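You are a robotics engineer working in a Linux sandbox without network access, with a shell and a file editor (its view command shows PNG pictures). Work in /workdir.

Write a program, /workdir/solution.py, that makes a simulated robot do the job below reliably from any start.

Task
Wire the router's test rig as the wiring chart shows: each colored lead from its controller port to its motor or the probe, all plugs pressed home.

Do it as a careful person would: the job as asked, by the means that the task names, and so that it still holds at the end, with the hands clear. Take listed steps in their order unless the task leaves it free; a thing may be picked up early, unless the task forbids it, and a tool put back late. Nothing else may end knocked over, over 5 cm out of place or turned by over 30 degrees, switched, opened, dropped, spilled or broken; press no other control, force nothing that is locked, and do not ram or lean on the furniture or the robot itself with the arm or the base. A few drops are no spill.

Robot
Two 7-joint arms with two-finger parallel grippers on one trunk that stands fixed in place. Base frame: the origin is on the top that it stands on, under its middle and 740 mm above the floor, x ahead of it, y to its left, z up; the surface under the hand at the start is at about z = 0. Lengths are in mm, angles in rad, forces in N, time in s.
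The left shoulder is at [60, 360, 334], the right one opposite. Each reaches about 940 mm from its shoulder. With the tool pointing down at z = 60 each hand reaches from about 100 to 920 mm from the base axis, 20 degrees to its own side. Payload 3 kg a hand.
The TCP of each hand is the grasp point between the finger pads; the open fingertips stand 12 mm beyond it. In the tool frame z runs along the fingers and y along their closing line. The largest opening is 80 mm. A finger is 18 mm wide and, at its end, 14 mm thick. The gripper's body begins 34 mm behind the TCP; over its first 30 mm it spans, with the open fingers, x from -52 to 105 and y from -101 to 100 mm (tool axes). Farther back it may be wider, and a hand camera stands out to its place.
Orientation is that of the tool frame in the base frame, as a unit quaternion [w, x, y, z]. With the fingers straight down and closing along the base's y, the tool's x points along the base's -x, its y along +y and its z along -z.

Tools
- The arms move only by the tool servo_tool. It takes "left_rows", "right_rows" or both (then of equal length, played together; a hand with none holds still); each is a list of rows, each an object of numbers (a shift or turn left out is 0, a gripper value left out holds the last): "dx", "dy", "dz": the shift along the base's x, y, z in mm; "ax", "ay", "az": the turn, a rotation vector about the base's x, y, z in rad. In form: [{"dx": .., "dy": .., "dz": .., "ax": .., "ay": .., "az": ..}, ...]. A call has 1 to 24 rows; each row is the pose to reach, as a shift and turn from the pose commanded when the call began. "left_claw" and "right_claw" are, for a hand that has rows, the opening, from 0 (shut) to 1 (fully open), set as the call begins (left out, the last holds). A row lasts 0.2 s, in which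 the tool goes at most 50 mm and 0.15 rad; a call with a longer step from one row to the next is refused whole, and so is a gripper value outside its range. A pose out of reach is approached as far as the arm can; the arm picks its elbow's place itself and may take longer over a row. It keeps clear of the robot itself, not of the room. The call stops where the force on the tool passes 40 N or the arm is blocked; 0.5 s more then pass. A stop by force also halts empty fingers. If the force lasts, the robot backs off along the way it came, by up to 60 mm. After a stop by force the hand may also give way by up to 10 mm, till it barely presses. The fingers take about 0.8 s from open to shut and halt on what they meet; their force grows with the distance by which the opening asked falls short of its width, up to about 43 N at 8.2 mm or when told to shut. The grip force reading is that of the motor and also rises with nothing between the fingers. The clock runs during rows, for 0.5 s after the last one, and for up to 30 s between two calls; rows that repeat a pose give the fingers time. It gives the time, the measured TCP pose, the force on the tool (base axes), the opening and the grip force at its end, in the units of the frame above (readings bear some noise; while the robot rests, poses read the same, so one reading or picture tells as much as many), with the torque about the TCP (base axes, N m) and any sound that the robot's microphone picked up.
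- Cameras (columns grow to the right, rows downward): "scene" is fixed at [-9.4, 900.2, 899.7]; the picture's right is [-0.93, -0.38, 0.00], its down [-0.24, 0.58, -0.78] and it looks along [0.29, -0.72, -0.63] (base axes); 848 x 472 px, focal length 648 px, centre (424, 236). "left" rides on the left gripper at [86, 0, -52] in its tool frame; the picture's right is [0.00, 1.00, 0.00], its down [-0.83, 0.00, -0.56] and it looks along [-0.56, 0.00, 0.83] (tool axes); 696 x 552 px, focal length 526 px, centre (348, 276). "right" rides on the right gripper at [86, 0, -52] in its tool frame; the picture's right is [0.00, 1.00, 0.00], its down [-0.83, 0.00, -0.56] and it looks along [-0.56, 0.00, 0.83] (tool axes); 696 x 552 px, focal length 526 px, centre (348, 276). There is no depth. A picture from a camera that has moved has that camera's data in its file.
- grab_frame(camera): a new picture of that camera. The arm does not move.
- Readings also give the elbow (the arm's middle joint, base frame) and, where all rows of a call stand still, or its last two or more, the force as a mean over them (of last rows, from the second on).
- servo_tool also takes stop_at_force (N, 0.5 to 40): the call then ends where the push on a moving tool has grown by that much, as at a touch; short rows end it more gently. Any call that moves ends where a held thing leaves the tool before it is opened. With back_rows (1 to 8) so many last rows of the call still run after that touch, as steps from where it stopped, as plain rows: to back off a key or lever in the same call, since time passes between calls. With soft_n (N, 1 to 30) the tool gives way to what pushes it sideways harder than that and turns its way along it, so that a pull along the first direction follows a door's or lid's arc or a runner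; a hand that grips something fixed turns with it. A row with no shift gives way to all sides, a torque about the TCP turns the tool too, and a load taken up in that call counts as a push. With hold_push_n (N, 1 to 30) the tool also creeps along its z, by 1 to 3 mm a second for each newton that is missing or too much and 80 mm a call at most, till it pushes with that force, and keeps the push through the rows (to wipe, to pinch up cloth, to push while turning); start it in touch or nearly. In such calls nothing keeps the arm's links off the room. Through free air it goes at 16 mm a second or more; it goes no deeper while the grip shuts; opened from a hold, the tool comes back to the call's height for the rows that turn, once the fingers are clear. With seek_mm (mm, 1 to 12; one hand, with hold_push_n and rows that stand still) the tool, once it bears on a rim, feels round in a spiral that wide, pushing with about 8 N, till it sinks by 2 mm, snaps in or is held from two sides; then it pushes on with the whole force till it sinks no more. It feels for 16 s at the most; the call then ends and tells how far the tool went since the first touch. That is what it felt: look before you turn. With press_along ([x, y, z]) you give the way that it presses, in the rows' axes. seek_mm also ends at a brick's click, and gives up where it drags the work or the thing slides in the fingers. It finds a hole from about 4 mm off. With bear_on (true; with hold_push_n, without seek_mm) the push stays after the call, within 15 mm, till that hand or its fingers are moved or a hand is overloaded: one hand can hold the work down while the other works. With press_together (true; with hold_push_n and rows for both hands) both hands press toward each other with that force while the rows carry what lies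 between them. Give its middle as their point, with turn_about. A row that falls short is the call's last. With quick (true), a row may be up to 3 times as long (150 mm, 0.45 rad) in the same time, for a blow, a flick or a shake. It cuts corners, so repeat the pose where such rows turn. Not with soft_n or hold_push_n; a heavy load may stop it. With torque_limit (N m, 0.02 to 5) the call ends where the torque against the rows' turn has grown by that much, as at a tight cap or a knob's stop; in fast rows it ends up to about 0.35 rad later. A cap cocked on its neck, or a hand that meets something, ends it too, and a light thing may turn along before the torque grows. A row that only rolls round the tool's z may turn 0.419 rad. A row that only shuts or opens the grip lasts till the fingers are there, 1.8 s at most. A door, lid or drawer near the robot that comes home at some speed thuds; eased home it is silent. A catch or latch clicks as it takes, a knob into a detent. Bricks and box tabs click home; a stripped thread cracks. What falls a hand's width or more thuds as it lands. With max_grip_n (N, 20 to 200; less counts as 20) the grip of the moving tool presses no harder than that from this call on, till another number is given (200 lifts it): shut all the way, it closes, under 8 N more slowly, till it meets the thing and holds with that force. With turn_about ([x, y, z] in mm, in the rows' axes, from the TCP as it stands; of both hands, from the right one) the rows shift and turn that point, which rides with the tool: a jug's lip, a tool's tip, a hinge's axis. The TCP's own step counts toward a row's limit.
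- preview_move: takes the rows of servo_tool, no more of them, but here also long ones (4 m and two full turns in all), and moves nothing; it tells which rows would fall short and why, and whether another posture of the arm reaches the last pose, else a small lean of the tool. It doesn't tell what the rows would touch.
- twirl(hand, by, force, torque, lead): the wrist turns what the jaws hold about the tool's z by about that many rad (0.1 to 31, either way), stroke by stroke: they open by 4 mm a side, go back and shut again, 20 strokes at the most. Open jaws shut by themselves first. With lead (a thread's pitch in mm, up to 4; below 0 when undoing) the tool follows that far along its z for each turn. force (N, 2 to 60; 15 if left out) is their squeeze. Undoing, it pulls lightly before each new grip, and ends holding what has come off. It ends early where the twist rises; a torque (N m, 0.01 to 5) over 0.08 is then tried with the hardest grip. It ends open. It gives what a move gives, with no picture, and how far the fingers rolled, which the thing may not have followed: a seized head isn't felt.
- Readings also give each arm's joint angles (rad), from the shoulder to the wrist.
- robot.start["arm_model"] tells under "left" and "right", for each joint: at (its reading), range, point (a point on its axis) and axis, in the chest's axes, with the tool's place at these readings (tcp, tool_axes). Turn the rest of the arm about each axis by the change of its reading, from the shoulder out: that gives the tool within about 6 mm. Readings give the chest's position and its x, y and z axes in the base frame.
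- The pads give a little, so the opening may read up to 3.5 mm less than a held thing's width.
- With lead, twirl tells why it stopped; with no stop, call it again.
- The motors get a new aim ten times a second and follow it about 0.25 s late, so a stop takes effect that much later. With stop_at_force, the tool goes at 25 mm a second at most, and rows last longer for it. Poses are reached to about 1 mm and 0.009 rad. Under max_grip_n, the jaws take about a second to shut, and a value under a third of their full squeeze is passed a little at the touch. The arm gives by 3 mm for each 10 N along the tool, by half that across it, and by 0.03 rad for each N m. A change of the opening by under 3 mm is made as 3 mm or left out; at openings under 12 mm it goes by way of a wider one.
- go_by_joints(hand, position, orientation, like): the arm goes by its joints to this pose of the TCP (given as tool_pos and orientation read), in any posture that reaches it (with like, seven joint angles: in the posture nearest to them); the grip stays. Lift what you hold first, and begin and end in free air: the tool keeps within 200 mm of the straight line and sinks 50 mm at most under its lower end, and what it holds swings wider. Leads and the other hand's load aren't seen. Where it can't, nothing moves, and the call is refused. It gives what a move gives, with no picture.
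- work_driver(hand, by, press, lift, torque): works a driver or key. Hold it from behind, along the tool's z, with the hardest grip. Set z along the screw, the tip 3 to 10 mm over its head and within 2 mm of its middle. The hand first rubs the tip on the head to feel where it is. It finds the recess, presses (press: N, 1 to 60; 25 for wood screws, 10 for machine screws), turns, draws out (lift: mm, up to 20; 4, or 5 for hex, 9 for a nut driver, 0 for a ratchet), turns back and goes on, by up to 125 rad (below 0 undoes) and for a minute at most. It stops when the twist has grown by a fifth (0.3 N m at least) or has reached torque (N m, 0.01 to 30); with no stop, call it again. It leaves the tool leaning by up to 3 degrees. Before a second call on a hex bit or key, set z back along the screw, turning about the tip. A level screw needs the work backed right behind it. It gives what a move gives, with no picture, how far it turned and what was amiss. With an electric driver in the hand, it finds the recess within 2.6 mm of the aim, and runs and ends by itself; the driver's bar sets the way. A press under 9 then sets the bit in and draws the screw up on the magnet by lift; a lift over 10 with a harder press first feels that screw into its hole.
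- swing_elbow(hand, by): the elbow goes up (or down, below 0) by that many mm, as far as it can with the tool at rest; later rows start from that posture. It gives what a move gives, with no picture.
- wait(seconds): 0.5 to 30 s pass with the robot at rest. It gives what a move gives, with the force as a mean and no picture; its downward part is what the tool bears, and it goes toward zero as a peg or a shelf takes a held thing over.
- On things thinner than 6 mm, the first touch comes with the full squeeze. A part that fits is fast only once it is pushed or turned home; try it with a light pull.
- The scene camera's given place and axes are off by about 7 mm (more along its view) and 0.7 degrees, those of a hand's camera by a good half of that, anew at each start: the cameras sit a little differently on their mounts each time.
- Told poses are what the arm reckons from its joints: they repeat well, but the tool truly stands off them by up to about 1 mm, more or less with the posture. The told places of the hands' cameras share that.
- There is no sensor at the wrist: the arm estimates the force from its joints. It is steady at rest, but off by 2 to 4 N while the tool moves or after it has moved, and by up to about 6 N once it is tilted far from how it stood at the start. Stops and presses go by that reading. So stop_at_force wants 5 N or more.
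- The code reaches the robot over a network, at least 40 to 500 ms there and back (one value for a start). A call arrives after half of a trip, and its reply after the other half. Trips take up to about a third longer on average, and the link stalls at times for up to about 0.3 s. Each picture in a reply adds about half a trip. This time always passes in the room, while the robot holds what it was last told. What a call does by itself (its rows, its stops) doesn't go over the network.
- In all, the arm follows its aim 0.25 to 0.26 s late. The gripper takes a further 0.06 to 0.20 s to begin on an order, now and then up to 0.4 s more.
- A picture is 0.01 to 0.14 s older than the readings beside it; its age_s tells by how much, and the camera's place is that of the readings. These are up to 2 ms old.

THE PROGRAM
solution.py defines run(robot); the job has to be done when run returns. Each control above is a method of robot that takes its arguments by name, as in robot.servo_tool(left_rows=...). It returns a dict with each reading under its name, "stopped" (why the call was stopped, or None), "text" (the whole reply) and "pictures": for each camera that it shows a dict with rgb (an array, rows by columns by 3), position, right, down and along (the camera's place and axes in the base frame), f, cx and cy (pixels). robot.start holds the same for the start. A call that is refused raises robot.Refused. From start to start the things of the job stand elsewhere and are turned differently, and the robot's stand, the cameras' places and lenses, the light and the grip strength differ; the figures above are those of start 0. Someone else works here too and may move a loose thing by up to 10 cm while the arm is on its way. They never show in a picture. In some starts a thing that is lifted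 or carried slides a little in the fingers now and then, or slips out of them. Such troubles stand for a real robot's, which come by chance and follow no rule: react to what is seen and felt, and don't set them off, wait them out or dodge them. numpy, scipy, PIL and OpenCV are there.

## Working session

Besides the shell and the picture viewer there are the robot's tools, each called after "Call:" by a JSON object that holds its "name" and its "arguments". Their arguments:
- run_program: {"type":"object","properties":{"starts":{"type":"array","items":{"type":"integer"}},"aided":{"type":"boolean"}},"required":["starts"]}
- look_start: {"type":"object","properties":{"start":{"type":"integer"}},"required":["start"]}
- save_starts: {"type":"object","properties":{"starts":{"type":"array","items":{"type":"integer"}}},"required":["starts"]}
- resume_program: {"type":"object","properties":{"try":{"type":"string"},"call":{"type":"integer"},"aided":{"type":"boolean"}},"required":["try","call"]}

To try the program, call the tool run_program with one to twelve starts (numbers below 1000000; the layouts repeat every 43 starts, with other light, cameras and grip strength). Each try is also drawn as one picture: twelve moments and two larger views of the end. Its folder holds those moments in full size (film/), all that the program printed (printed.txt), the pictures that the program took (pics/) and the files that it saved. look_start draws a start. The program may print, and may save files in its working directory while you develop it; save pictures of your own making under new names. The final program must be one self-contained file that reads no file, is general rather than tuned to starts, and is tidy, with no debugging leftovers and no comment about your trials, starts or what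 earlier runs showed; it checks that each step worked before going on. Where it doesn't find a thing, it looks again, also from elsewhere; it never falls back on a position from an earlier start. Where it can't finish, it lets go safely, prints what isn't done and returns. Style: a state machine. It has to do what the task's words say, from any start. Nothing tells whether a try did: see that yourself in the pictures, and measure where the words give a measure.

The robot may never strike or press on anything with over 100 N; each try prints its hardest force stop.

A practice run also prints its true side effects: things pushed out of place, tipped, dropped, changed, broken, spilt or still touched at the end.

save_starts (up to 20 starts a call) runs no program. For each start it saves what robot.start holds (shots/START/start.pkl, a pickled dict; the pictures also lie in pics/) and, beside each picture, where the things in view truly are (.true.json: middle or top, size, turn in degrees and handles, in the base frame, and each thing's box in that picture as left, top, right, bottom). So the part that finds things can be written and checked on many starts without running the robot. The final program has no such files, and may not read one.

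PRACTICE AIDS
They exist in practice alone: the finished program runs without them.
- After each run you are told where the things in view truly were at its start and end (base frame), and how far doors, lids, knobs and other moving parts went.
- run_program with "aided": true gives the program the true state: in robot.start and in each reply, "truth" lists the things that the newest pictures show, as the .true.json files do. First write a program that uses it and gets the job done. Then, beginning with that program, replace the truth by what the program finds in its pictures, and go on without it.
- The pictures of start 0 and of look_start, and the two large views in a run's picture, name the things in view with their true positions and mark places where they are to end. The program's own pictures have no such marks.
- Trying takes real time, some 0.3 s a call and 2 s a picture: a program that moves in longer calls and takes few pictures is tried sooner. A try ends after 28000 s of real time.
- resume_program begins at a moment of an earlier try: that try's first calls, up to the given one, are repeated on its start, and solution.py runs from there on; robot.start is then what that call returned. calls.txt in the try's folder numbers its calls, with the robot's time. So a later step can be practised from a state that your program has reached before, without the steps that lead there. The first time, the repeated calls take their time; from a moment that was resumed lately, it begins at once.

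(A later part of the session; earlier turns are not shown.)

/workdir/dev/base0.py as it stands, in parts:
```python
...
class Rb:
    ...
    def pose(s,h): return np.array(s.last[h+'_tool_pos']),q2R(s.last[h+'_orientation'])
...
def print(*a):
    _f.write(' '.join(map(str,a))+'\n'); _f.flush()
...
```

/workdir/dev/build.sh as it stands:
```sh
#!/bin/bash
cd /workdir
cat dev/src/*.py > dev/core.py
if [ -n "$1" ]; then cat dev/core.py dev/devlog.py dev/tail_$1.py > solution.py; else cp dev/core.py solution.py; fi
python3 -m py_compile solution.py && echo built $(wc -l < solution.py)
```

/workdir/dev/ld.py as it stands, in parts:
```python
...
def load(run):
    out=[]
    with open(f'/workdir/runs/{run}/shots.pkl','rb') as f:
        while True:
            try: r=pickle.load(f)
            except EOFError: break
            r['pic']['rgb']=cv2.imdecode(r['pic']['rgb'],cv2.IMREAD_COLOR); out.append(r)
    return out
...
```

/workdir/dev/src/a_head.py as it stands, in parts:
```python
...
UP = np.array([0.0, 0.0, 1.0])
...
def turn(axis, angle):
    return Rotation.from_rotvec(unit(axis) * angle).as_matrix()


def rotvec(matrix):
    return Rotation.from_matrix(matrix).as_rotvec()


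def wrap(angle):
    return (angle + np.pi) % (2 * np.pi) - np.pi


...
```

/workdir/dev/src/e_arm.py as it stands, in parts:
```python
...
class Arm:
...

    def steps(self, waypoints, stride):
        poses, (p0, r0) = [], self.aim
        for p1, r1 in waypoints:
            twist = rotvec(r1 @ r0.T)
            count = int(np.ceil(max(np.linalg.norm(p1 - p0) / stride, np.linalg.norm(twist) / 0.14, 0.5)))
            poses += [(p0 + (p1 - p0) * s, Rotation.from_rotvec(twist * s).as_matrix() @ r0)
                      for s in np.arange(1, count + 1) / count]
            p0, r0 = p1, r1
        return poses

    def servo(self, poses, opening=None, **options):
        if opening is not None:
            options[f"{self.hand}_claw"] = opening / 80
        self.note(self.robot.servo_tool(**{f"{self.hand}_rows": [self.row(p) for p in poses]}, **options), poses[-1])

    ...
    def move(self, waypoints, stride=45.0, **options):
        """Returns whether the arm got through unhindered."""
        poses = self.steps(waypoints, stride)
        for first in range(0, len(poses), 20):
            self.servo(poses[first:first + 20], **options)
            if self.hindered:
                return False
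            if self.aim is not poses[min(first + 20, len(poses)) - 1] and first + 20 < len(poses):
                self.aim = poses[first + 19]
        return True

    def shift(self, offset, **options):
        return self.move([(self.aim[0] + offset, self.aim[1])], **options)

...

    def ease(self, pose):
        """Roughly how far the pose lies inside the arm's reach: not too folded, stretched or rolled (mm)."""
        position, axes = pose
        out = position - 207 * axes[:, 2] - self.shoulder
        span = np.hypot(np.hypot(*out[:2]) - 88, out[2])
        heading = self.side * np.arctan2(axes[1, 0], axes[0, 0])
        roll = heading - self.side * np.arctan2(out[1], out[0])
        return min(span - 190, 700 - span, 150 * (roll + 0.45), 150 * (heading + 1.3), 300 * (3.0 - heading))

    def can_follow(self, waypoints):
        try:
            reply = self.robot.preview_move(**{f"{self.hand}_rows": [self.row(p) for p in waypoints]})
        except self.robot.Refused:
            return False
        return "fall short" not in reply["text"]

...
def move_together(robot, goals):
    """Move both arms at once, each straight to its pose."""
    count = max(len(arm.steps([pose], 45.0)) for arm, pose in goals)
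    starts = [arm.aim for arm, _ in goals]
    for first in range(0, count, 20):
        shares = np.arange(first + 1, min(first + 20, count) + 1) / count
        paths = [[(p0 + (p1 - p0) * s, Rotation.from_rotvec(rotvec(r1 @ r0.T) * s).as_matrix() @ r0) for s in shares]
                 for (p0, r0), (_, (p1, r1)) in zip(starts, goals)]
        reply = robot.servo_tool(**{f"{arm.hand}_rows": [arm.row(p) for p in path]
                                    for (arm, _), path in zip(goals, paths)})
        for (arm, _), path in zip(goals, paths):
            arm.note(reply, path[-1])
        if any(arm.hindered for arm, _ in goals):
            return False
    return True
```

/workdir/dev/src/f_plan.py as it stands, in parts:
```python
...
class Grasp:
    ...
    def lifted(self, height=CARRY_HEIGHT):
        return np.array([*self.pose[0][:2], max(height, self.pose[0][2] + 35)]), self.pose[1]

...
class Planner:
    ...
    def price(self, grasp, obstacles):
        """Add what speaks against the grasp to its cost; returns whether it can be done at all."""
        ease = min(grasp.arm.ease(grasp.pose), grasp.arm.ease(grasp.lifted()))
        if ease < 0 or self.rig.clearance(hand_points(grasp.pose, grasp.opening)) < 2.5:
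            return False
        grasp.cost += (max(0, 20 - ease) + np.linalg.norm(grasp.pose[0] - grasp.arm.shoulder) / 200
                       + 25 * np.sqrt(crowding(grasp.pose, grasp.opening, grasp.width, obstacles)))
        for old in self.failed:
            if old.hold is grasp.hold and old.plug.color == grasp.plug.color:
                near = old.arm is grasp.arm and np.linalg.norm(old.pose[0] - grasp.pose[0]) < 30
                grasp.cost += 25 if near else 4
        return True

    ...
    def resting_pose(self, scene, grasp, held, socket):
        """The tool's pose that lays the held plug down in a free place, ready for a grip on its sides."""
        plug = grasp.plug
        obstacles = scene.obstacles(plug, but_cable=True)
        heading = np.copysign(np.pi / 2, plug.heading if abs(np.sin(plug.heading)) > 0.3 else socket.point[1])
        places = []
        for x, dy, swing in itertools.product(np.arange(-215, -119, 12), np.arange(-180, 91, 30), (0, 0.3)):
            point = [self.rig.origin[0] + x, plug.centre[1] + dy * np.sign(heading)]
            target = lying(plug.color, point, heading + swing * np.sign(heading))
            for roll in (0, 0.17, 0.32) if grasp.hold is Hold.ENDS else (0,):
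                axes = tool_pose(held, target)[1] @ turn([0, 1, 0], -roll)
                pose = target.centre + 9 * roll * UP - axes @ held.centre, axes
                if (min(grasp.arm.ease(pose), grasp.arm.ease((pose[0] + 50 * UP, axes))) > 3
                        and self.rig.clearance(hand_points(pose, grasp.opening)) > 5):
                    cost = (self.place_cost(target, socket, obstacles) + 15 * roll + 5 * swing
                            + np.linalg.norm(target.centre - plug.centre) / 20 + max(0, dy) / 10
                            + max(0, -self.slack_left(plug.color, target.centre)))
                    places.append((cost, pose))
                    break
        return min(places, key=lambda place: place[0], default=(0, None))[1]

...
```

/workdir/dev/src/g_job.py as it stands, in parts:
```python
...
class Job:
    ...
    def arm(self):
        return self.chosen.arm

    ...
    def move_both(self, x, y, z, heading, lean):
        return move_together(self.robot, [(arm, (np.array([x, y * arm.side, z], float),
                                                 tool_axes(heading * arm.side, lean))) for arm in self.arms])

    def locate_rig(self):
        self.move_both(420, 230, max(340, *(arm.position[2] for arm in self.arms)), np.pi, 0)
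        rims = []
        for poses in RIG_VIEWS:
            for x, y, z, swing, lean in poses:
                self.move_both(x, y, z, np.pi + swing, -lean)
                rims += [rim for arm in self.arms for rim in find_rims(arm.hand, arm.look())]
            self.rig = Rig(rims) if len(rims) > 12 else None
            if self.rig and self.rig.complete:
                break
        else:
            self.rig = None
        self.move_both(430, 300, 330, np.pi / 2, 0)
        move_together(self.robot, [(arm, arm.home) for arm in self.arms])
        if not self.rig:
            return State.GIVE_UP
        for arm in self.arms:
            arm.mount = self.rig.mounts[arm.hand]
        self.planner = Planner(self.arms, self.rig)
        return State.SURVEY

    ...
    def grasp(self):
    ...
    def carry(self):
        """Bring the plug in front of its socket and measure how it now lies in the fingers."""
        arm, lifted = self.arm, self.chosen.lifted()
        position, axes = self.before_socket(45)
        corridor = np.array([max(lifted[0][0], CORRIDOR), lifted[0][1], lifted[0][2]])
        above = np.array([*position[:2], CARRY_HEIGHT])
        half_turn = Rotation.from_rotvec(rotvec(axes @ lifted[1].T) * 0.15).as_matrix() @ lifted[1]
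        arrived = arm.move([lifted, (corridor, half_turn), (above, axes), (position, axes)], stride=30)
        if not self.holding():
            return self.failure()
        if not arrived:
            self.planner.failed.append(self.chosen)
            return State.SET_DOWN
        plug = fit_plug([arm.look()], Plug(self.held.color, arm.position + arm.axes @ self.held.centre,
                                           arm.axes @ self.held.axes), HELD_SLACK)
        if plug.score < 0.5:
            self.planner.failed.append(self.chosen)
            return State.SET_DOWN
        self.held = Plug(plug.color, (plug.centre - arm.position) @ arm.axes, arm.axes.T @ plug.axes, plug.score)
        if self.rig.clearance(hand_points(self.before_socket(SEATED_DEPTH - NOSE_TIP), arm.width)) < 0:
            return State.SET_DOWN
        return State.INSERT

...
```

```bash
            if job.planner and len(job.planner.failed) > nf: log('  FAILED in', state.name); trail[-1] += '!%s@%d' % (state.name[:4], robot.n)
            state = new
    except Exception:
        log(traceback.format_exc()); print(traceback.format_exc()[-600:])
    msg = ' '.join(trail) + ' | t=%s real %.0f' % (robot.last['t'], _time.time() - _T0)
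    log('TRAIL', msg); print(msg)
E
./build.sh log; cat > t_plan.py <<'E'
from core import *
from ld import *
import pickle,time
np.set_printoptions(precision=1,suppress=True,linewidth=160)
class Rb: pass
for s in (10,22,34,19,5):
    R=load(f'012_start{s}'); rb=Rb(); rb.start=pickle.load(open(f'../shots/{s}/start.pkl','rb')); arms=[Arm(rb,h) for h in HANDS]
    rig=Rig([x for r in R[:12] for x in find_rims(r['cam'],View(r['pic']))]); t=time.time()
    sc=Scene([View(r['pic']).corrected(rig.mounts[r['cam']]) for r in R[-2:]],rig,FAR_SLACK); P=Planner(arms,rig); print(s,'scene',time.time()-t)
    for p in sc.plugs:
        t=time.time(); o=sorted(P.options(sc,p),key=lambda g:g.cost); k=P.socket_for(sc,p); g=o[0] if o else None; ex=''
        if g and g.hold is Hold.ENDS: ex=P.resting_pose(sc,g,g.plug_in_tool(),k); ex=ex and (ex[0],ex[1][:,2].round(2))
        if g and g.hold is Hold.CABLE: ex=P.drag_goal(sc,g,k)
        print('  ',p.color,p.centre,p.covered,k.label,k.on_controller,g and (g.hold.name,g.arm.hand,g.pose[0],round(g.cost)),ex,'%.1fs'%(time.time()-t))
E
python3 t_plan.py
```

```text
built 1200
10 scene 1.5769689083099365
   blue [ 309.5 -404.5    6.8] False Z True ('ENDS', 'left', array([ 302.5, -400.7,   23. ]), 46) (array([ 312.4, -282.1,   23. ]), array([ 0.3, -0.1, -1. ])) 0.4s
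   red [425.8 381.8   7.3] False X True ('ENDS', 'left', array([417.8, 381.6,  23. ]), 32) (array([341.3, 321.8,  27.6]), array([-0.,  0., -1.])) 0.3s
   green [ 201.4 -386.2    6. ] False Y True ('ENDS', 'left', array([ 193.4, -386.5,   23. ]), 34) (array([ 264.4, -203.9,   23. ]), array([ 0.3, -0.1, -1. ])) 0.5s
   green [200.3 232.7   6.4] False Y False ('ENDS', 'right', array([192.3, 233.2,  23. ]), 33) (array([264. , 202.7,  23. ]), array([ 0.3, -0. , -1. ])) 0.8s
   yellow [ 394.6 -339.2    6.3] False PROBE False ('ENDS', 'left', array([ 386.6, -338.3,   23. ]), 34) (array([ 276. , -189.2,   23. ]), array([ 0.3,  0. , -1. ])) 0.6s
   red [ 454.5 -233.9    7.2] False X False ('ENDS', 'right', array([ 446.5, -234.5,   23. ]), 33) (array([ 288. , -143.9,   23. ]), array([ 0.3,  0. , -1. ])) 0.6s
   blue [434.  199.7   6.5] False Z False ('ENDS', 'left', array([426.2, 201.6,  23. ]), 33) (array([336. , 199.7,  23. ]), array([ 0.3, -0. , -1. ])) 0.6s
   yellow [460.7 276.3   6.9] False PROBE True ('ENDS', 'left', array([452.7, 276.1,  23. ]), 33) (array([336. , 186.3,  23. ]), array([ 0.3, -0. , -1. ])) 0.6s
22 scene 1.6560680866241455
   blue [ 423.  -374.4    6.4] False Z True ('ENDS', 'right', array([ 415.1, -373.5,   23. ]), 32) (array([ 336. , -194.4,   23. ]), array([ 0.3,  0. , -1. ])) 0.4s
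   red [ 362.5 -374.5    7.1] False X False ('SIDES', 'right', array([ 362.6, -371.5,   16. ]), 2)  0.0s
   red [459.1 228.    7.1] False X True ('ENDS', 'left', array([451.1, 227.7,  23. ]), 39) (array([312., 168.,  23.]), array([ 0.3, -0. , -1. ])) 0.7s
   green [257.4 161.1   6.5] False Y False ('SIDES', 'left', array([257.5, 158.1,  16. ]), 2)  0.0s
   yellow [345.7 312.2   6.4] False PROBE True ('SIDES', 'left', array([346.2, 309.2,  16. ]), 2)  0.0s
   blue [398.9 237.    7. ] False Z False ('ENDS', 'left', array([390.9, 237.2,  23. ]), 32) (array([312., 147.,  23.]), array([ 0.3, -0. , -1. ])) 0.7s
   green [ 303.1 -452.4    6.1] False Y True ('ENDS', 'right', array([ 310.9, -450.6,   23. ]), 38) None 0.1s
   yellow [ 452.  -291.3    6.5] False PROBE False ('ENDS', 'right', array([ 444. , -291.2,   23. ]), 32) (array([ 336. , -111.3,   23. ]), array([ 0.3,  0. , -1. ])) 0.6s
34 scene 1.5838255882263184
   red [ 342.3 -426.9    7.1] False X False ('SIDES', 'right', array([ 342.5, -423.9,   16. ]), 8)  0.0s
   green [167.5 363.1   4.8] False Y False ('ENDS', 'right', array([159.5, 362.2,  23. ]), 34) (array([252.2, 183.1,  23. ]), array([ 0.3, -0. , -1. ])) 0.6s
   yellow [373.4 438.    6.3] False PROBE True ('SIDES', 'left', array([373., 435.,  16.]), 2)  0.0s
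   green [ 249.  -250.4    6.8] False Y True ('ENDS', 'left', array([ 241.1, -251.7,   23. ]), 34) (array([ 300.2, -250.4,   23. ]), array([ 0.3, -0. , -1. ])) 0.8s
   blue [ 398.7 -356.1    6.8] False Z True ('ENDS', 'right', array([ 406.5, -354.4,   23. ]), 32) None 0.1s
   red [455.8 179.    7.3] False X True ('ENDS', 'left', array([447.9, 179.2,  23. ]), 39) (array([264.2, 119. ,  23. ]), array([ 0.3, -0. , -1. ])) 0.7s
   blue [412.9 258.6   7.1] False Z False ('ENDS', 'left', array([404.9, 259.4,  23. ]), 32) (array([252.6, 136.3,  23. ]), array([ 0.3,  0.1, -1. ])) 0.4s
   yellow [ 274.8 -172.9    6.9] False PROBE False ('SIDES', 'right', array([ 275.1, -169.9,   16. ]), 2)  0.0s
19 scene 1.4341983795166016
   blue [444.2 392.6   6.3] False Z False ('SIDES', 'left', array([444.2, 389.6,  16. ]), 2)  0.0s
   red [ 355.3 -358.8    7.2] False X False ('SIDES', 'right', array([ 355.2, -355.8,   19.5]), 8)  0.0s
   yellow [ 311.7 -293.2    6.9] False PROBE False ('SIDES', 'right', array([ 312.8, -290.4,   19.5]), 18)  0.0s
   yellow [372.5 309.3   6.3] False PROBE True ('ENDS', 'right', array([364.7, 307.4,  23. ]), 34) (array([335.3, 339.3,  23. ]), array([ 0.3, -0. , -1. ])) 0.8s
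   blue [ 454.9 -224.8    6.5] False Z True ('ENDS', 'right', array([ 446.9, -224.9,   23. ]), 33) (array([ 251.3, -104.8,   23. ]), array([ 0.3,  0. , -1. ])) 0.7s
   red [337.8 257.8   7. ] False X True ('SIDES', 'left', array([337.7, 254.8,  16. ]), 2)  0.0s
   green [ 337.  -448.5    6.2] False Y True ('SIDES', 'right', array([ 336.9, -445.5,   16. ]), 14)  0.0s
   green [317.5 168.5   7.3] False Y False ('SIDES', 'left', array([317.6, 165.5,  19.5]), 8)  0.0s
5 scene 1.8152728080749512
   red [334.3 373.4   6.9] False X True ('SIDES', 'left', array([334.4, 370.4,  16. ]), 16)  0.0s
   blue [431.6 243.8   7.2] False Z False ('ENDS', 'left', array([423.7, 245.4,  23. ]), 32) (array([293.4, 213.8,  27.6]), array([-0., -0., -1.])) 0.7s
   red [ 425.4 -234.9    7.2] False X False ('ENDS', 'right', array([ 417.5, -236. ,   23. ]), 32) (array([276.1, -54.9,  23. ]), array([ 0.3,  0. , -1. ])) 0.7s
   yellow [396.6 312.3   6.6] False PROBE True ('ENDS', 'left', array([404.1, 309.5,  23. ]), 32) None 0.1s
   green [241.1 127.1   6.5] False Y False ('SIDES', 'left', array([241. , 124.1,  16. ]), 2)  0.0s
   green [ 238.  -490.7    5.7] False Y True ('CABLE', 'left', array([ 238.1, -373. ,   13.5]), 66) [220.1 -13.   40. ] 0.7s
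   yellow [ 274.7 -286.6    6.8] False PROBE False ('ENDS', 'left', array([ 266.9, -285.2,   23. ]), 34) (array([ 288.1, -226.6,   23. ]), array([ 0.3,  0. , -1. ])) 0.8s
   blue [ 342.6 -365.2    7. ] False Z True ('SIDES', 'right', array([ 342.7, -362.2,   16. ]), 8)  0.0s
```

```bash
cd /workdir/dev; python3 - <<'E'
p='/workdir/dev/src/e_arm.py'; s=open(p).read()
a=s.index("    def steps("); b=s.index("    def servo(")
s=s[:a]+'''    def outward_heading(self, axes):
        """The tool's heading, counted toward the arm's own side and on round the back, as the wrist can turn."""
        return wrap(self.side * np.arctan2(axes[1, 0], axes[0, 0]) - 1.1) + 1.1

    def between(self, first, last, share):
        """The pose part of the way from one pose to another."""
        swing = self.side * (self.outward_heading(last[1]) - self.outward_heading(first[1]))
        tilt = rotvec(first[1].T @ turn(UP, -swing) @ last[1])
        return (first[0] + share * (last[0] - first[0]),
                turn(UP, share * swing) @ first[1] @ Rotation.from_rotvec(share * tilt).as_matrix())

    def steps(self, waypoints, stride):
        poses = []
        for first, last in zip([self.aim, *waypoints], waypoints):
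            angle = 2 * np.linalg.norm(rotvec(self.between(first, last, 0.5)[1] @ first[1].T))
            count = int(np.ceil(max(np.linalg.norm(last[0] - first[0]) / stride, angle / 0.135, 0.5)))
            poses += [self.between(first, last, step / count) for step in range(1, count + 1)]
        return poses

'''+s[b:]
a=s.index("    def ease("); b=s.index("    def can_follow(")
s=s[:a]+'''    def ease(self, pose):
        """Roughly how far the pose lies inside the arm's reach and away from the other arm's foot (mm)."""
        position, axes = pose
        wrist = position - 207 * axes[:, 2]
        out = wrist - self.shoulder
        span = np.hypot(np.hypot(*out[:2]) - 88, out[2])
        heading = self.outward_heading(axes)
        roll = heading - self.side * np.arctan2(out[1], out[0])
        apart = np.linalg.norm(([position, wrist] - self.shoulder * [1, -1, 1])[:, :2], axis=1).min()
        return min(span - 190, 700 - span, apart - 195, 150 * min(roll + 0.45, 5.0 - roll, heading + 1.5, 3.8 - heading))

'''+s[b:]
a=s.index("    starts = [arm.aim"); b=s.index("        reply = robot.servo_tool(**{f\"{arm.hand}_rows\": [arm.row")
s=s[:a]+'''    starts = [arm.aim for arm, _ in goals]
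    for first in range(0, count, 20):
        shares = np.arange(first + 1, min(first + 20, count) + 1) / count
        paths = [[arm.between(start, pose, share) for share in shares] for start, (arm, pose) in zip(starts, goals)]
'''+s[b:]
a=s.index("        poses = self.steps(waypoints, stride)"); b=s.index("    def shift(")
s=s[:a]+'''        poses = self.steps(waypoints, stride)
        while poses:
            part, poses = poses[:20], poses[20:]
            self.servo(part, **options)
            if self.hindered:
                return False
            if poses:
                self.aim = part[-1]
        return True

'''+s[b:]
open(p,'w').write(s)
p='/workdir/dev/src/f_plan.py'; s=open(p).read()
s=s.replace("(max(0, 20 - ease) + np.linalg.norm(grasp.pose[0] - grasp.arm.shoulder) / 200\n","(max(0, 20 - ease) + max(0, -grasp.arm.side * grasp.pose[0][1] - 100) / 7\n")
s=s.replace("+ max(0, dy) / 10\n","+ max(0, dy) / 10 + abs(x + 155) / 10\n")
s=s.replace('''        ease = min(grasp.arm''','''        ease = min(grasp.arm''')
s=s.replace("        for old in self.failed:","        grasp.cost += np.linalg.norm(grasp.pose[0] - grasp.arm.shoulder) / 200\n        for old in self.failed:")
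open(p,'w').write(s)
p='/workdir/dev/src/g_job.py'; s=open(p).read()
s=s.replace('''        self.move_both(430, 300, 330, np.pi / 2, 0)
''','''        self.move_both(430, 300, 330, np.pi / 2, 0)
''')
s=s.replace('''        half_turn = Rotation.from_rotvec(rotvec(axes @ lifted[1].T) * 0.15).as_matrix() @ lifted[1]
        arrived = arm.move([lifted, (corridor, half_turn), (above, axes), (position, axes)], stride=30)''','''        way = [lifted, (corridor, arm.between(lifted, (above, axes), 0.15)[1]), (above, axes), (position, axes)]
        arrived = arm.move(way, stride=30)''')
open(p,'w').write(s)
E
./build.sh log; python3 t_plan.py | cut -c1-170 | grep -v "'SIDES'"
```

```text
built 1212
10 scene 1.3707923889160156
   blue [ 309.5 -404.5    6.8] False Z True ('ENDS', 'right', array([ 317.4, -406.1,   23. ]), 32) (array([ 327.7, -286.9,   23. ]), array([-0.3,  0.1, -1. ])) 0.5s
   red [425.8 381.8   7.3] False X True ('ENDS', 'left', array([417.8, 381.6,  23. ]), 32) (array([341.3, 321.8,  27.6]), array([-0.,  0., -1.])) 0.2s
   green [ 201.4 -386.2    6. ] False Y True ('CABLE', 'right', array([ 206.1, -105. ,   13.5]), 78) [284. 135.  40.] 0.7s
   green [200.3 232.7   6.4] False Y False ('CABLE', 'left', array([203.8, 104.6,  13.5]), 65) [284.   14.6  40. ] 0.8s
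   yellow [ 394.6 -339.2    6.3] False PROBE False ('ENDS', 'right', array([ 402.5, -340.1,   23. ]), 32) (array([ 304. , -159.2,   23. ]), array([-0.3, -0. , -1. ])) 0.4
   red [ 454.5 -233.9    7.2] False X False ('ENDS', 'right', array([ 446.5, -234.5,   23. ]), 33) (array([ 300. , -113.9,   23. ]), array([ 0.3,  0. , -1. ])) 0.4s
   blue [434.  199.7   6.5] False Z False ('ENDS', 'left', array([426.2, 201.6,  23. ]), 33) (array([312. , 169.7,  23. ]), array([ 0.3, -0. , -1. ])) 0.4s
   yellow [460.7 276.3   6.9] False PROBE True ('ENDS', 'left', array([452.7, 276.1,  23. ]), 33) (array([312. , 156.3,  23. ]), array([ 0.3, -0. , -1. ])) 0.3s
22 scene 0.8875551223754883
   blue [ 423.  -374.4    6.4] False Z True ('ENDS', 'right', array([ 415.1, -373.5,   23. ]), 32) (array([ 336. , -194.4,   23. ]), array([ 0.3,  0. , -1. ])) 0.2s
   red [459.1 228.    7.1] False X True ('ENDS', 'left', array([451.1, 227.7,  23. ]), 39) (array([312., 168.,  23.]), array([ 0.3, -0. , -1. ])) 0.4s
   blue [398.9 237.    7. ] False Z False ('ENDS', 'left', array([390.9, 237.2,  23. ]), 32) (array([312., 147.,  23.]), array([ 0.3, -0. , -1. ])) 0.4s
   green [ 303.1 -452.4    6.1] False Y True ('ENDS', 'right', array([ 311.1, -451.8,   23. ]), 32) (array([ 339.6, -484.7,   23. ]), array([-0.3,  0.1, -1. ])) 0.3s
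   yellow [ 452.  -291.3    6.5] False PROBE False ('ENDS', 'right', array([ 444. , -291.2,   23. ]), 32) (array([ 336. , -111.3,   23. ]), array([ 0.3,  0. , -1. ])) 0.3
34 scene 1.4344112873077393
   green [167.5 363.1   4.8] False Y False ('CABLE', 'left', array([201.1,  95.4,  13.5]), 77) [ 252.2 -144.6   40. ] 0.9s
   blue [ 398.7 -356.1    6.8] False Z True ('ENDS', 'right', array([ 406.5, -354.4,   23. ]), 32) (array([ 327.9, -268.5,   23. ]), array([-0.3,  0.1, -1. ])) 0.7s
   red [455.8 179.    7.3] False X True ('ENDS', 'left', array([447.9, 179.2,  23. ]), 39) (array([264.2, 119. ,  23. ]), array([ 0.3, -0. , -1. ])) 0.8s
   blue [412.9 258.6   7.1] False Z False ('ENDS', 'left', array([404.9, 259.4,  23. ]), 32) (array([264.2, 108.6,  23. ]), array([ 0.3, -0. , -1. ])) 0.7s
19 scene 1.5090818405151367
   yellow [372.5 309.3   6.3] False PROBE True ('ENDS', 'left', array([380.3, 311.2,  23. ]), 32) (array([351.3, 339.3,  23. ]), array([-0.3,  0. , -1. ])) 0.7s
   blue [ 454.9 -224.8    6.5] False Z True ('ENDS', 'right', array([ 446.9, -224.9,   23. ]), 33) (array([ 251.3, -104.8,   23. ]), array([ 0.3,  0. , -1. ])) 0.7s
5 scene 1.4755825996398926
   blue [431.6 243.8   7.2] False Z False ('ENDS', 'left', array([423.7, 245.4,  23. ]), 32) (array([293.4, 213.8,  27.6]), array([-0., -0., -1.])) 0.6s
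   red [ 425.4 -234.9    7.2] False X False ('ENDS', 'right', array([ 417.5, -236. ,   23. ]), 32) (array([276.1, -54.9,  23. ]), array([ 0.3,  0. , -1. ])) 0.7s
   yellow [396.6 312.3   6.6] False PROBE True ('ENDS', 'left', array([404.1, 309.5,  23. ]), 32) (array([304.1, 222.3,  23. ]), array([-0.3,  0. , -1. ])) 0.7s
   green [ 238.  -490.7    5.7] False Y True ('ENDS', 'right', array([ 245.9, -491. ,   23. ]), 45) (array([ 339.7, -493.1,   23. ]), array([-0.3,  0.1, -1. ])) 0.6s
   yellow [ 274.7 -286.6    6.8] False PROBE False ('ENDS', 'right', array([ 282.6, -288.1,   23. ]), 37) (array([ 304.1, -226.6,   23. ]), array([-0.3, -0. , -1. ])) 0.6
```

Call:
{"name": "run_program", "arguments": {"starts": [0,19,22,34], "aided": true}}

```text
start 0: the program ran to its end; ended at 932 s after 492 calls; force stops 0; side effects: none; picture: runs/013_start0/film.png
truly, at the start (base frame, mm): green lead middle [246.0, -100.0, 3.0]; green plug middle [225.0, 205.0, 8.0], turned 5.0 degrees; yellow lead middle [260.0, -52.0, 4.0]; yellow plug middle [249.0, 248.0, 7.0], turned 14.0 degrees; red lead middle [407.0, -161.0, 4.0]; red plug middle [332.0, 123.0, 8.0], turned -3.0 degrees; red plug middle [441.0, -448.0, 8.0], turned 163.0 degrees; blue lead middle [415.0, -55.0, 3.0]; blue plug middle [454.0, 250.0, 8.0], turned -6.0 degrees; blue plug middle [387.0, -359.0, 8.0], turned -176.0 degrees; wiring chart middle [718.0, -137.0, 133.0], turned -88.0 degrees; calculator middle [680.0, 530.0, 10.0], turned -102.0 degrees
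truly, at the end (base frame, mm): green lead middle [337.0, 65.0, 12.0]; green plug middle [458.0, 305.0, 46.0], turned -90.0 degrees; green plug middle [312.0, -238.0, 8.0], turned -174.0 degrees; yellow lead middle [254.0, -333.0, 6.0]; yellow plug middle [305.0, -33.0, 9.0], turned 179.0 degrees; red lead middle [382.0, -157.0, 11.0]; red plug middle [458.0, 48.0, 46.0], turned -90.0 degrees; red plug middle [445.0, -447.0, 8.0], turned -176.0 degrees; blue lead middle [372.0, -55.0, 10.0]; blue plug middle [458.0, 180.0, 46.0], turned -90.0 degrees; blue plug middle [388.0, -360.0, 8.0], turned 178.0 degrees
Not done: the red lead is not plugged into the X motor.
Not done: the yellow lead is not plugged into the probe.
Not done: the yellow lead is not plugged into the controller's PROBE port.
Not done: the blue lead is not plugged into the controller's Z port.
Not done: the green lead is not plugged into the controller's Y port.
rS+ gE!INSP@40 bE!INSP@44 yE yS!CARR@67 yS!INSE@86 yS!INSE@104 yS!CARR@117 yE yE yS!INSE@162 yS!INSP@170 yE yS!INSE@197 yE!SET_@211 yS!INSP@219 yE!INSP@224 yS!INSP@229 bE!INSP@234 yS!INSP@238 yC!INSP@243 yE!SET_@253 yC!INSP@261 yE!INSP@266 yS!INSP@271 gS!INSP@276 gE!INSP@281 yC!INSP@285 yE!INSP@289 yC!INSP@294 rE!INSP@299 yC!INSP@304 bE!INSP@308 yC!INSP@312 yS!INSP@317 bE bS+ gS!INSP@350 bC!INSP@355 gC!INSP@359 bC!INSP@364 gE gS+ gE!INSP@400 gS!INSP@404 yE!INSP@409 gE!INSP@414 gE!INSP@419 gS!INSP@423 yE gS!INSP@441 gS!INSP@445 gE!INSP@450 yE gS!INSP@469 gE!INSP@473 yE!INSP@477 yE!INSP@482 yS!INSP@487 | t=931.9 real 1500

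start 19: the program ran to its end; ended at 1733 s after 844 calls; force stops 2, the hardest at 40 N; side effects: none; picture: runs/013_start19/film.png
truly, at the start (base frame, mm): green lead middle [329.0, -141.0, 3.0]; green plug middle [317.0, 167.0, 8.0], turned 3.0 degrees; green plug middle [339.0, -448.0, 8.0], turned -178.0 degrees; yellow lead middle [382.0, 4.0, 4.0]; yellow plug middle [373.0, 308.0, 7.0], turned 13.0 degrees; yellow plug middle [314.0, -293.0, 8.0], turned 159.0 degrees; red lead middle [343.0, -51.0, 3.0]; red plug middle [338.0, 256.0, 8.0], turned -2.0 degrees; red plug middle [357.0, -358.0, 8.0], turned -179.0 degrees; blue lead middle [450.0, 83.0, 3.0]; blue plug middle [444.0, 391.0, 8.0], turned 1.0 degrees; blue plug middle [456.0, -225.0, 8.0], turned -179.0 degrees; wiring chart middle [722.0, 71.0, 133.0], turned -89.0 degrees
truly, at the end (base frame, mm): green lead middle [329.0, -141.0, 3.0]; green plug middle [318.0, 167.0, 8.0], turned 2.0 degrees; green plug middle [339.0, -448.0, 8.0], turned -179.0 degrees; yellow lead middle [256.0, 8.0, 5.0]; yellow plug middle [250.0, 179.0, 8.0], turned -49.0 degrees; yellow plug middle [316.0, -187.0, 9.0], turned 145.0 degrees; red lead middle [336.0, -115.0, 12.0]; red plug middle [458.0, 48.0, 46.0], turned -90.0 degrees; red plug middle [382.0, -397.0, 8.0], turned -174.0 degrees; blue lead middle [450.0, 83.0, 3.0]; blue plug middle [444.0, 391.0, 8.0], turned 1.0 degrees; blue plug middle [456.0, -225.0, 8.0], turned -179.0 degrees
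Not done: the red lead is not plugged into the X motor.
Not done: the yellow lead is not plugged into the probe.
Not done: the yellow lead is not plugged into the controller's PROBE port.
Not done: the blue lead is not plugged into the controller's Z port.
Not done: the green lead is not plugged into the controller's Y port.
Not done: the blue lead is not plugged into the Z motor.
Not done: the green lead is not plugged into the Y motor.
rS+ gS!INSP@40 gE!INSP@44 yE yS!CARR@67 yS!INSE@86 yS!INSE@104 yS!INSE@124 yS!CARR@141 yS!INSE@161 bE!INSP@170 gS!INSP@175 yS!INSE@190!SET_@192 yE yE yE yE yE yE yE yE yE yE yE yE yE yE yE yE yE yE yE yE yE yE yE yE yE yE yE yE yE yE yE yE yE yE yE yE yE yE yE yE yE yE yE yE yE yE | t=1732.8 real 2640

start 22: the program ran to its end; ended at 581 s after 407 calls; force stops 1, the hardest at 40 N; side effects: none; picture: runs/013_start22/film.png
truly, at the start (base frame, mm): green lead middle [281.0, -144.0, 3.0]; green plug middle [258.0, 163.0, 8.0], turned 4.0 degrees; green plug middle [304.0, -451.0, 8.0], turned -176.0 degrees; yellow lead middle [407.0, 13.0, 5.0]; yellow plug middle [346.0, 313.0, 7.0], turned 9.0 degrees; yellow plug middle [452.0, -290.0, 7.0], turned -178.0 degrees; red lead middle [414.0, -73.0, 5.0]; red plug middle [459.0, 230.0, 8.0], turned -6.0 degrees; red plug middle [363.0, -373.0, 8.0], turned 177.0 degrees; blue lead middle [420.0, -67.0, 3.0]; blue plug middle [400.0, 239.0, 8.0], turned 1.0 degrees; blue plug middle [423.0, -373.0, 8.0], turned 174.0 degrees; wiring chart middle [721.0, -68.0, 133.0], turned -93.0 degrees
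truly, at the end (base frame, mm): green lead middle [319.0, 173.0, 20.0]; green plug middle [458.0, 305.0, 46.0], turned -90.0 degrees; green plug middle [458.0, -4.0, 46.0], turned -91.0 degrees; yellow lead middle [346.0, -93.0, 23.0]; yellow plug middle [458.0, -108.0, 46.0], turned -89.0 degrees; yellow plug middle [441.0, -255.0, 8.0], turned 11.0 degrees; red lead middle [299.0, -120.0, 11.0]; red plug middle [458.0, 47.0, 46.0], turned -89.0 degrees; red plug middle [352.0, -391.0, 8.0], turned -153.0 degrees; blue lead middle [399.0, -58.0, 10.0]; blue plug middle [458.0, 180.0, 46.0], turned -90.0 degrees; blue plug middle [426.0, -361.0, 8.0], turned 179.0 degrees
Not done: the red lead is not plugged into the X motor.
Not done: the yellow lead is not plugged into the probe.
Not done: the blue lead is not plugged into the controller's Z port.
yS+ gE!INSP@42 bE!INSP@46 rE rE rS+ gE!INSP@90 bE!INSP@94 yE!INSP@99 gE!INSP@104 bE!INSP@108 gC!INSP@113 bE gS+ gS!INSP@145 gS!INSP@149 gE!INSP@153 gS!INSP@157 bS+ gS!INSP@177 gS!INSP@182 gE!INSP@186 gE!INSP@191 gC gS+ bE!INSP@222 yE!INSP@227 bE!INSP@232 yE!INSP@237 yC!INSP@242 bE!INSP@247 yC!INSP@253 yE!INSP@258 bE!INSP@263 yE!INSP@268 yC!INSP@273 yC!INSP@278 bE!INSP@283 yE!INSP@288 yC!INSP@293 bE!INSP@298 yC!INSP@304 yE!INSP@309 yC!INSP@314 yC!DRAG@323 yC!INSP@331 yC!INSP@336 yC!INSP@341 yC!INSP@346 yC!INSP@351 yC!INSP@356 yC!INSP@361 rS!INSP@366 rE!INSP@370 yC!DRAG@379 bE!INSP@387 yC!INSP@392 yE!INSP@397 yC!INSP@402 | t=580.6 real 1022

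start 34: the program ran to its end; ended at 1013 s after 589 calls; force stops 4, the hardest at 40 N; side effects: none; picture: runs/013_start34/film.png
truly, at the start (base frame, mm): green lead middle [208.0, 56.0, 3.0]; green plug middle [169.0, 362.0, 8.0], turned 7.0 degrees; green plug middle [247.0, -249.0, 8.0], turned -173.0 degrees; yellow lead middle [323.0, 132.0, 3.0]; yellow plug middle [373.0, 436.0, 7.0], turned -9.0 degrees; yellow plug middle [274.0, -172.0, 7.0], turned 171.0 degrees; red lead middle [397.0, -125.0, 3.0]; red plug middle [455.0, 177.0, 8.0], turned -10.0 degrees; red plug middle [341.0, -426.0, 8.0], turned 176.0 degrees; blue lead middle [390.0, -50.0, 4.0]; blue plug middle [413.0, 257.0, 8.0], turned -5.0 degrees; blue plug middle [397.0, -355.0, 8.0], turned -169.0 degrees; wiring chart middle [720.0, 54.0, 133.0], turned -93.0 degrees; insulating tape middle [690.0, -610.0, 10.0], turned -90.0 degrees
truly, at the end (base frame, mm): green lead middle [331.0, 422.0, 3.0]; green plug middle [143.0, 447.0, 8.0], turned 127.0 degrees; green plug middle [295.0, 197.0, 8.0], turned 150.0 degrees; yellow lead middle [274.0, -41.0, 13.0]; yellow plug middle [458.0, -107.0, 46.0], turned -91.0 degrees; yellow plug middle [271.0, -203.0, 8.0], turned -143.0 degrees; red lead middle [355.0, -159.0, 10.0]; red plug middle [458.0, 48.0, 46.0], turned -90.0 degrees; red plug middle [342.0, -455.0, 8.0], turned 166.0 degrees; blue lead middle [365.0, -62.0, 11.0]; blue plug middle [458.0, 180.0, 46.0], turned -90.0 degrees; blue plug middle [390.0, -365.0, 8.0], turned -169.0 degrees
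Not done: the red lead is not plugged into the X motor.
Not done: the yellow lead is not plugged into the probe.
Not done: the blue lead is not plugged into the controller's Z port.
Not done: the green lead is not plugged into the controller's Y port.
Not done: the green lead is not plugged into the Y motor.
yS+ gS!INSP@42 bE!INSP@47 rE rS+ gE!INSP@80 gS!INSP@84 bE!INSP@89 gE!INSP@93 gE!INSP@98 yS!INSP@102 yE!INSP@107 gC!INSP@111 gS!INSP@116 bE!INSP@121 gC!INSP@125 gE!INSP@129 bE bS+ bC!INSP@161 bC!INSP@165 gC!DRAG@174 gS!INSP@180 gS!INSP@184 gE!SET_@194 gS!INSP@202 gS!INSP@206 gE!SET_@216 gE!INSP@224 yS!INSP@229 gS!INSP@234 gC gS!INSP@251 gE gS!INSP@269 gE gS!INSP@287 gE gS!INSP@305 gE gE gE gE gE gE gE gE gE gE gE gE gE gE gE gE gE gE gE gE | t=1012.6 real 1595
```

```bash
cd /workdir/runs; sed -n '/== SURVEY/,$p' 013_start0/log.txt | cut -c1-260 | head -75
```

```text
== SURVEY call 21
   #22 go_by t=36.9 r n=0 [414.7, -374.9, 380.0] F [-0.2, 0.5, 0.1] w 80.1 j [-1.8, -1.6, 0.8, 2.6, 1.3, 2.2, 2.1]   
   #23 pic left
   #24 pic right
  scene b(386.7,-358.7,6.2 h-86 p0.02 r-0.19 s1.00) r(441.6,-448.8,6.1 h-107 p-0.09 r-0.05 s1.00) g(283.1,-405.0,6.0 h-84 p-0.00 r-0.06 s0.98) b(454.1,250.5,6.5 h84 p-0.04 r-0.00 s0.93) g(224.0,206.1,6.4 h92 p-0.07 r0.12 s0.93) y(181.5,-342.7,7.1 h-108 p-0.02 
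  truth g(225,205,8 y95 t90) g(282,-405,8 y-84 t90) y(249,248,7 y104 t90) y(181,-342,7 y-110 t90) r(332,123,8 y87 t90) r(441,-448,8 y-107 t90) b(454,250,8 y84 t90) b(387,-359,8 y-86 t90)
== PLAN call 24
  grasp SIDES left r(331.8,124.3,7.5 h84 p-0.00 r0.00 s0.00) [331.52 121.35  16.  ] cost 2 -> the controller's X port 
== INSPECT call 24
   #25 servo t=43.2 l n=15 [331.6, 121.1, 85.6] F [1.4, 0.2, -0.4] w 32.0 j [0.4, 0.1, 0.3, 2.7, -0.4, 0.5, -0.5]   
   #26 pic left
  grasp SIDES left r(332.1,123.3,7.5 h87 p-0.00 r0.00 s0.00) [331.97 120.28  16.  ] cost 2 -> the controller's X port r(332,123,8 y87 t90) r(441,-448,8 y-107 t90)
== GRASP call 26
   #27 servo t=45.3 l n=3 [332.1, 120.1, 32.0] F [1.1, -0.3, -1.1] w 32.0 j [0.4, 0.3, 0.2, 2.7, -0.7, 0.4, -0.3]   
   #28 servo t=47.1 l n=5 [331.7, 120.4, 15.8] F [-0.6, -1.9, 0.8] w 32.0 j [0.5, 0.3, 0.2, 2.7, -0.7, 0.3, -0.2] {'stop_at_force': 6}  
   #29 servo t=48.2 l n=1 [331.7, 120.7, 15.9] F [-0.8, -1.9, 1.0] w 19.2 j [0.5, 0.3, 0.2, 2.7, -0.8, 0.3, -0.2]   
== CARRY call 29
   #30 servo t=52.2 l n=16 [401.0, 48.3, 54.0] F [-2.0, 0.7, 0.8] w 19.2 j [0.3, 0.4, 0.3, 2.5, -1.1, 0.3, -1.5]   
   #31 pic left
  held r(404.1,48.1,45.3 h1 p0.02 r-0.00 s0.98) in tool [1.34 0.13 9.16] was [1.21 0.26 8.71] r(404,49,46 y1 t90) r(443,-448,8 y-101 t90)
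== INSERT call 31
   #32 servo t=54.0 l n=2 [439.0, 47.9, 54.5] F [-0.8, 0.1, 0.2] w 19.2 j [0.3, 0.4, 0.3, 2.4, -1.0, 0.3, -1.6]   
   #33 servo t=55.8 l n=5 [447.9, 48.1, 53.6] F [-7.7, -0.7, -1.4] w 19.2 j [0.3, 0.4, 0.3, 2.4, -1.0, 0.3, -1.6] {'stop_at_force': 9}  
   #34 servo t=59.1 l n=2 [455.2, 48.1, 54.2] F [-3.5, -0.6, -0.3] w 19.2 j [0.2, 0.4, 0.3, 2.4, -1.0, 0.3, -1.7] {'hold_push_n': 24, 'seek_mm': 5} stopped in row 2 (left hand): it sank and bears again, or is held from two sides; the commanded pose is now th {
  depth 9.5
== RELEASE call 34
   #35 servo t=60.3 l n=1 [455.2, 48.1, 54.1] F [-2.6, -0.3, -0.9] w 32.2 j [0.2, 0.4, 0.3, 2.4, -1.0, 0.3, -1.7]   
== SURVEY call 35
   #36 servo t=63.8 l n=13 [414.9, 375.1, 380.1] F [-0.1, -0.8, -2.1] w 32.2 j [0.1, -0.8, -0.2, 2.7, 0.2, 1.0, -3.3]   
   #37 go_by t=64.7 r n=0 [414.6, -375.0, 380.0] F [-0.6, 0.8, -0.5] w 80.1 j [-1.8, -1.6, 0.8, 2.6, 1.3, 2.2, 2.1]   
   #38 pic left
   #39 pic right
  scene b(386.9,-359.0,6.5 h-85 p-0.03 r-0.15 s0.99) r(443.0,-448.7,6.2 h-101 p-0.08 r-0.06 s0.99) g(283.0,-404.9,6.0 h-84 p-0.00 r-0.06 s0.95) g(224.4,206.0,6.3 h91 p-0.08 r0.12 s0.95) y(248.7,249.0,6.2 h105 p0.03 r-0.06 s0.92) b(454.4,250.5,6.5 h84 p-0.03 r0
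  truth g(225,205,8 y95 t90) g(282,-405,8 y-84 t90) y(249,248,7 y104 t90) y(181,-342,7 y-110 t90) r(458,48,46 y0 t90) r(443,-448,8 y-101 t90) b(454,250,8 y84 t90) b(387,-359,8 y-86 t90)
== PLAN call 39
  grasp ENDS right g(283.0,-404.9,7.5 h-84 p-0.00 r0.00 s0.00) [ 290.99 -404.17   23.  ] cost 32 -> the controller's Y port 
== INSPECT call 39
   #40 servo t=68.1 r n=20 [414.0, -376.3, 377.7] F [0.8, 1.9, 1.5] w 41.1 j [-1.9, -1.7, 0.8, 2.6, 1.4, 2.3, 2.1]   {'right hand out of reach, approached as far as the arm can': 'row 1 (row 1: joint 2, 7 at its end (1 is at the shoulder); short by 6.0 mm and 
  grasp ENDS right g(283.0,-404.9,7.5 h-84 p-0.00 r0.00 s0.00) [ 290.99 -404.17   23.  ] cost 32 -> the controller's Y port g(225,205,8 y95 t90) g(282,-405,8 y-84 t90)
  FAILED in INSPECT
== RELEASE call 40
== SURVEY call 40
   #41 go_by t=69.3 r n=0 [415.1, -374.7, 380.4] F [-0.6, 0.0, -0.6] w 41.1 j [-1.8, -1.6, 0.8, 2.6, 1.3, 2.2, 2.1]   
   #42 pic left
   #43 pic right
  scene r(442.9,-448.7,6.1 h-101 p-0.08 r-0.05 s0.99) g(282.7,-405.0,6.0 h-84 p-0.01 r-0.06 s0.97) y(181.2,-342.6,7.3 h-109 p-0.02 r0.02 s0.93) y(248.7,249.1,6.1 h104 p-0.01 r-0.07 s0.92) b(454.5,250.4,6.5 h84 p-0.04 r-0.00 s0.92) g(224.4,206.0,6.4 h91 p-0.08 
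  truth g(225,205,8 y95 t90) g(282,-405,8 y-84 t90) y(249,248,7 y104 t90) y(181,-342,7 y-110 t90) r(458,48,46 y0 t90) r(443,-448,8 y-101 t90) b(454,250,8 y84 t90) b(387,-359,8 y-86 t90)
== PLAN call 43
  grasp ENDS right b(386.8,-359.0,7.5 h-84 p-0.00 r0.00 s0.00) [ 394.75 -358.2    23.  ] cost 32 -> the controller's Z port 
== INSPECT call 43
   #44 servo t=72.2 r n=20 [414.5, -375.7, 377.3] F [-0.7, 0.7, -0.1] w 41.1 j [-1.9, -1.7, 0.8, 2.6, 1.4, 2.3, 2.1]   {'right hand out of reach, approached as far as the arm can': 'row 1 (row 1: joint 2, 7 at its end (1 is at the shoulder); short by 6.0 mm an
  grasp ENDS right b(386.8,-359.0,7.5 h-84 p-0.00 r0.00 s0.00) [ 394.75 -358.2    23.  ] cost 32 -> the controller's Z port b(454,250,8 y84 t90) b(387,-359,8 y-86 t90)
  FAILED in INSPECT
== RELEASE call 44
== SURVEY call 44
   #45 go_by t=73.3 r n=0 [415.0, -374.9, 379.9] F [-0.1, 0.5, 0.1] w 41.1 j [-1.8, -1.6, 0.8, 2.6, 1.3, 2.2, 2.1]   
   #46 pic left
   #47 pic right
  scene r(443.2,-448.6,6.2 h-101 p-0.07 r-0.06 s0.99) g(283.2,-404.9,6.0 h-84 p-0.00 r-0.06 s0.96) g(224.1,206.0,6.3 h91 p-0.08 r0.10 s0.94) b(454.4,250.5,6.5 h84 p-0.03 r0.01 s0.93) y(181.7,-342.5,7.2 h-109 p-0.03 r0.02 s0.93) y(248.8,249.0,6.1 h105 p0.04 r-0
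  truth g(225,205,8 y95 t90) g(282,-405,8 y-84 t90) y(249,248,7 y104 t90) y(181,-342,7 y-110 t90) r(458,48,46 y0 t90) r(443,-448,8 y-101 t90) b(454,250,8 y84 t90) b(387,-359,8 y-86 t90)
== PLAN call 47
  grasp ENDS left y(248.8,249.0,7.5 h97 p-0.00 r0.00 s0.00) [256.7  249.95  23.  ] cost 54 -> the controller's PROBE port 
== INSPECT call 47
   #48 servo t=80.0 l n=20 [387.1, 274.9, 228.1] F [0.0, -0.6, 0.7] w 41.1 j [-0.8, -0.7, 1.1, 2.7, 0.5, 1.2, -0.7]   
   #49 servo t=82.8 l n=9 [257.0, 250.6, 84.9] F [1.4, -2.4, 0.0] w 41.1 j [-0.7, -0.6, 1.4, 3.0, 1.1, 0.9, -0.2]   
   #50 pic left
  grasp ENDS left y(249.3,249.8,7.5 h96 p-0.00 r0.00 s0.00) [257.22 250.71  23.  ] cost 54 -> the controller's PROBE port y(249,248,7 y104 t90) y(181,-342,7 y-110 t90)
== GRASP call 50
   #51 servo t=84.8 l n=3 [257.1, 250.6, 38.7] F [0.6, -1.6, 1.6] w 41.1 j [-1.1, -0.5, 1.9, 2.9, 1.3, 0.7, -0.4]   
   #52 servo t=86.8 l n=5 [257.6, 250.8, 22.2] F [0.5, -1.0, 0.5] w 41.1 j [-1.2, -0.6, 2.0, 2.9, 1.4, 0.7, -0.4] {'stop_at_force': 6} stopped in row 5 (left hand): the force on the tool changed by as much as was asked; the commanded pose now li 
   #53 servo t=88.0 l n=1 [257.6, 250.8, 22.6] F [-0.2, 0.9, 1.6] w 30.7 j [-1.2, -0.6, 2.0, 2.9, 1.4, 0.7, -0.4]   
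== SET_DOWN call 53
   #54 servo t=90.6 l n=7 [328.4, 250.2, 32.0] F [-0.4, -1.2, 0.5] w 30.7 j [-1.4, -0.6, 2.0, 2.8, 1.1, 0.7, -0.5]   
   #55 servo t=91.9 l n=3 [328.4, 249.9, 22.7] F [-0.1, -1.3, 0.2] w 30.7 j [-1.5, -0.6, 2.1, 2.7, 1.2, 0.7, -0.5] {'stop_at_force': 6}  
== RELEASE call 55
```

```bash
cd /workdir/runs; sed -n '1,/== SURVEY/p' 013_start0/log.txt | grep -v pic | tail -8 | cut -c1-400; tail -12 012_start10/log.txt | grep ' r n' | cut -c1-330; python3 -c "
import pickle;s=pickle.load(open('../shots/0/start.pkl','rb'))
for h in ('left','right'): print(s['arm_model'][h]['range'],s['arm_model'][h]['at'])"
```

```text
   #17 servo t=21.0 r n=5 [429.9, -170.3, 199.5] F [0.6, 0.3, 0.8] w 80.1 j [0.2, -0.2, 0.3, 2.7, 0.1, 0.7, -0.1]   
   #20 servo t=26.0 l n=8 [430.0, 300.6, 330.1] F [0.7, -1.0, 0.9] w 80.1 j [0.3, -0.5, -0.1, 2.6, -0.1, 1.1, -1.4]   
   #20 servo t=26.0 r n=8 [429.4, -300.2, 330.5] F [-0.4, 0.4, -0.3] w 80.1 j [0.3, -0.5, -0.1, 2.6, -0.0, 1.1, -1.4]   
   #21 servo t=29.2 l n=12 [415.2, 374.9, 379.9] F [2.0, -2.3, -2.6] w 80.1 j [0.6, -1.0, -0.7, 2.7, -0.3, 1.0, -2.9]   
   #21 servo t=29.2 r n=12 [414.7, -375.3, 380.2] F [-0.4, 0.4, -1.2] w 80.1 j [0.6, -1.0, -0.7, 2.7, -0.3, 1.0, -2.9]   
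  cpu 5.2
  rig {'left': array([-0.56, -0.13, 11.  , -1.73, -4.9 , -2.48]), 'right': array([-0.54, -4.25, -2.77,  4.34, -2.41, -4.02])} [474.87   0.     0.  ] 0.0009361489259474752 [('X', False, [475.2, -364.7, 46.0]), ('PROBE', False, [475.1, -239.7, 46.0]), ('PROBE', True, [475.0, -107.9, 46.0]), ('Z', True, [474.9, -56.0, 46.0]), ('Y', True, [474.9, -4.3, 46.0]), ('X', True, [474.8, 47.7, 46.0]), ('Z', F
== SURVEY call 21
   #17 servo t=14.6 r n=4 [430.2, -170.2, 200.0] F [0.0, 0.6, -0.5] w 79.9 j [0.2, -0.2, 0.3, 2.7, 0.1, 0.7, -0.1]   
   #20 servo t=17.2 r n=8 [429.7, -299.8, 329.9] F [1.2, -1.1, 0.1] w 79.9 j [0.3, -0.5, -0.1, 2.6, -0.1, 1.1, -1.4]   
   #21 servo t=20.2 r n=12 [414.9, -400.3, 380.0] F [0.5, 0.2, -0.7] w 79.9 j [0.5, -1.0, -0.7, 2.7, -0.3, 1.0, -3.0]   
[[-2.86234, 2.86234], [-1.72788, 1.72788], [-2.86234, 2.86234], [0.10472, 3.03687], [-2.86234, 2.86234], [-0.57596, 3.12414], [-3.64774, 2.07694]] [0.12776, 0.04538, 0.08133, 2.01044, -0.00401, 1.08612, 0.21031]
[[-2.86234, 2.86234], [-1.72788, 1.72788], [-2.86234, 2.86234], [0.10472, 3.03687], [-2.86234, 2.86234], [-0.57596, 3.12414], [-3.64774, 2.07694]] [0.08465, 0.12601, 0.07662, 1.94081, -0.011, 1.07477, 0.16598]
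```

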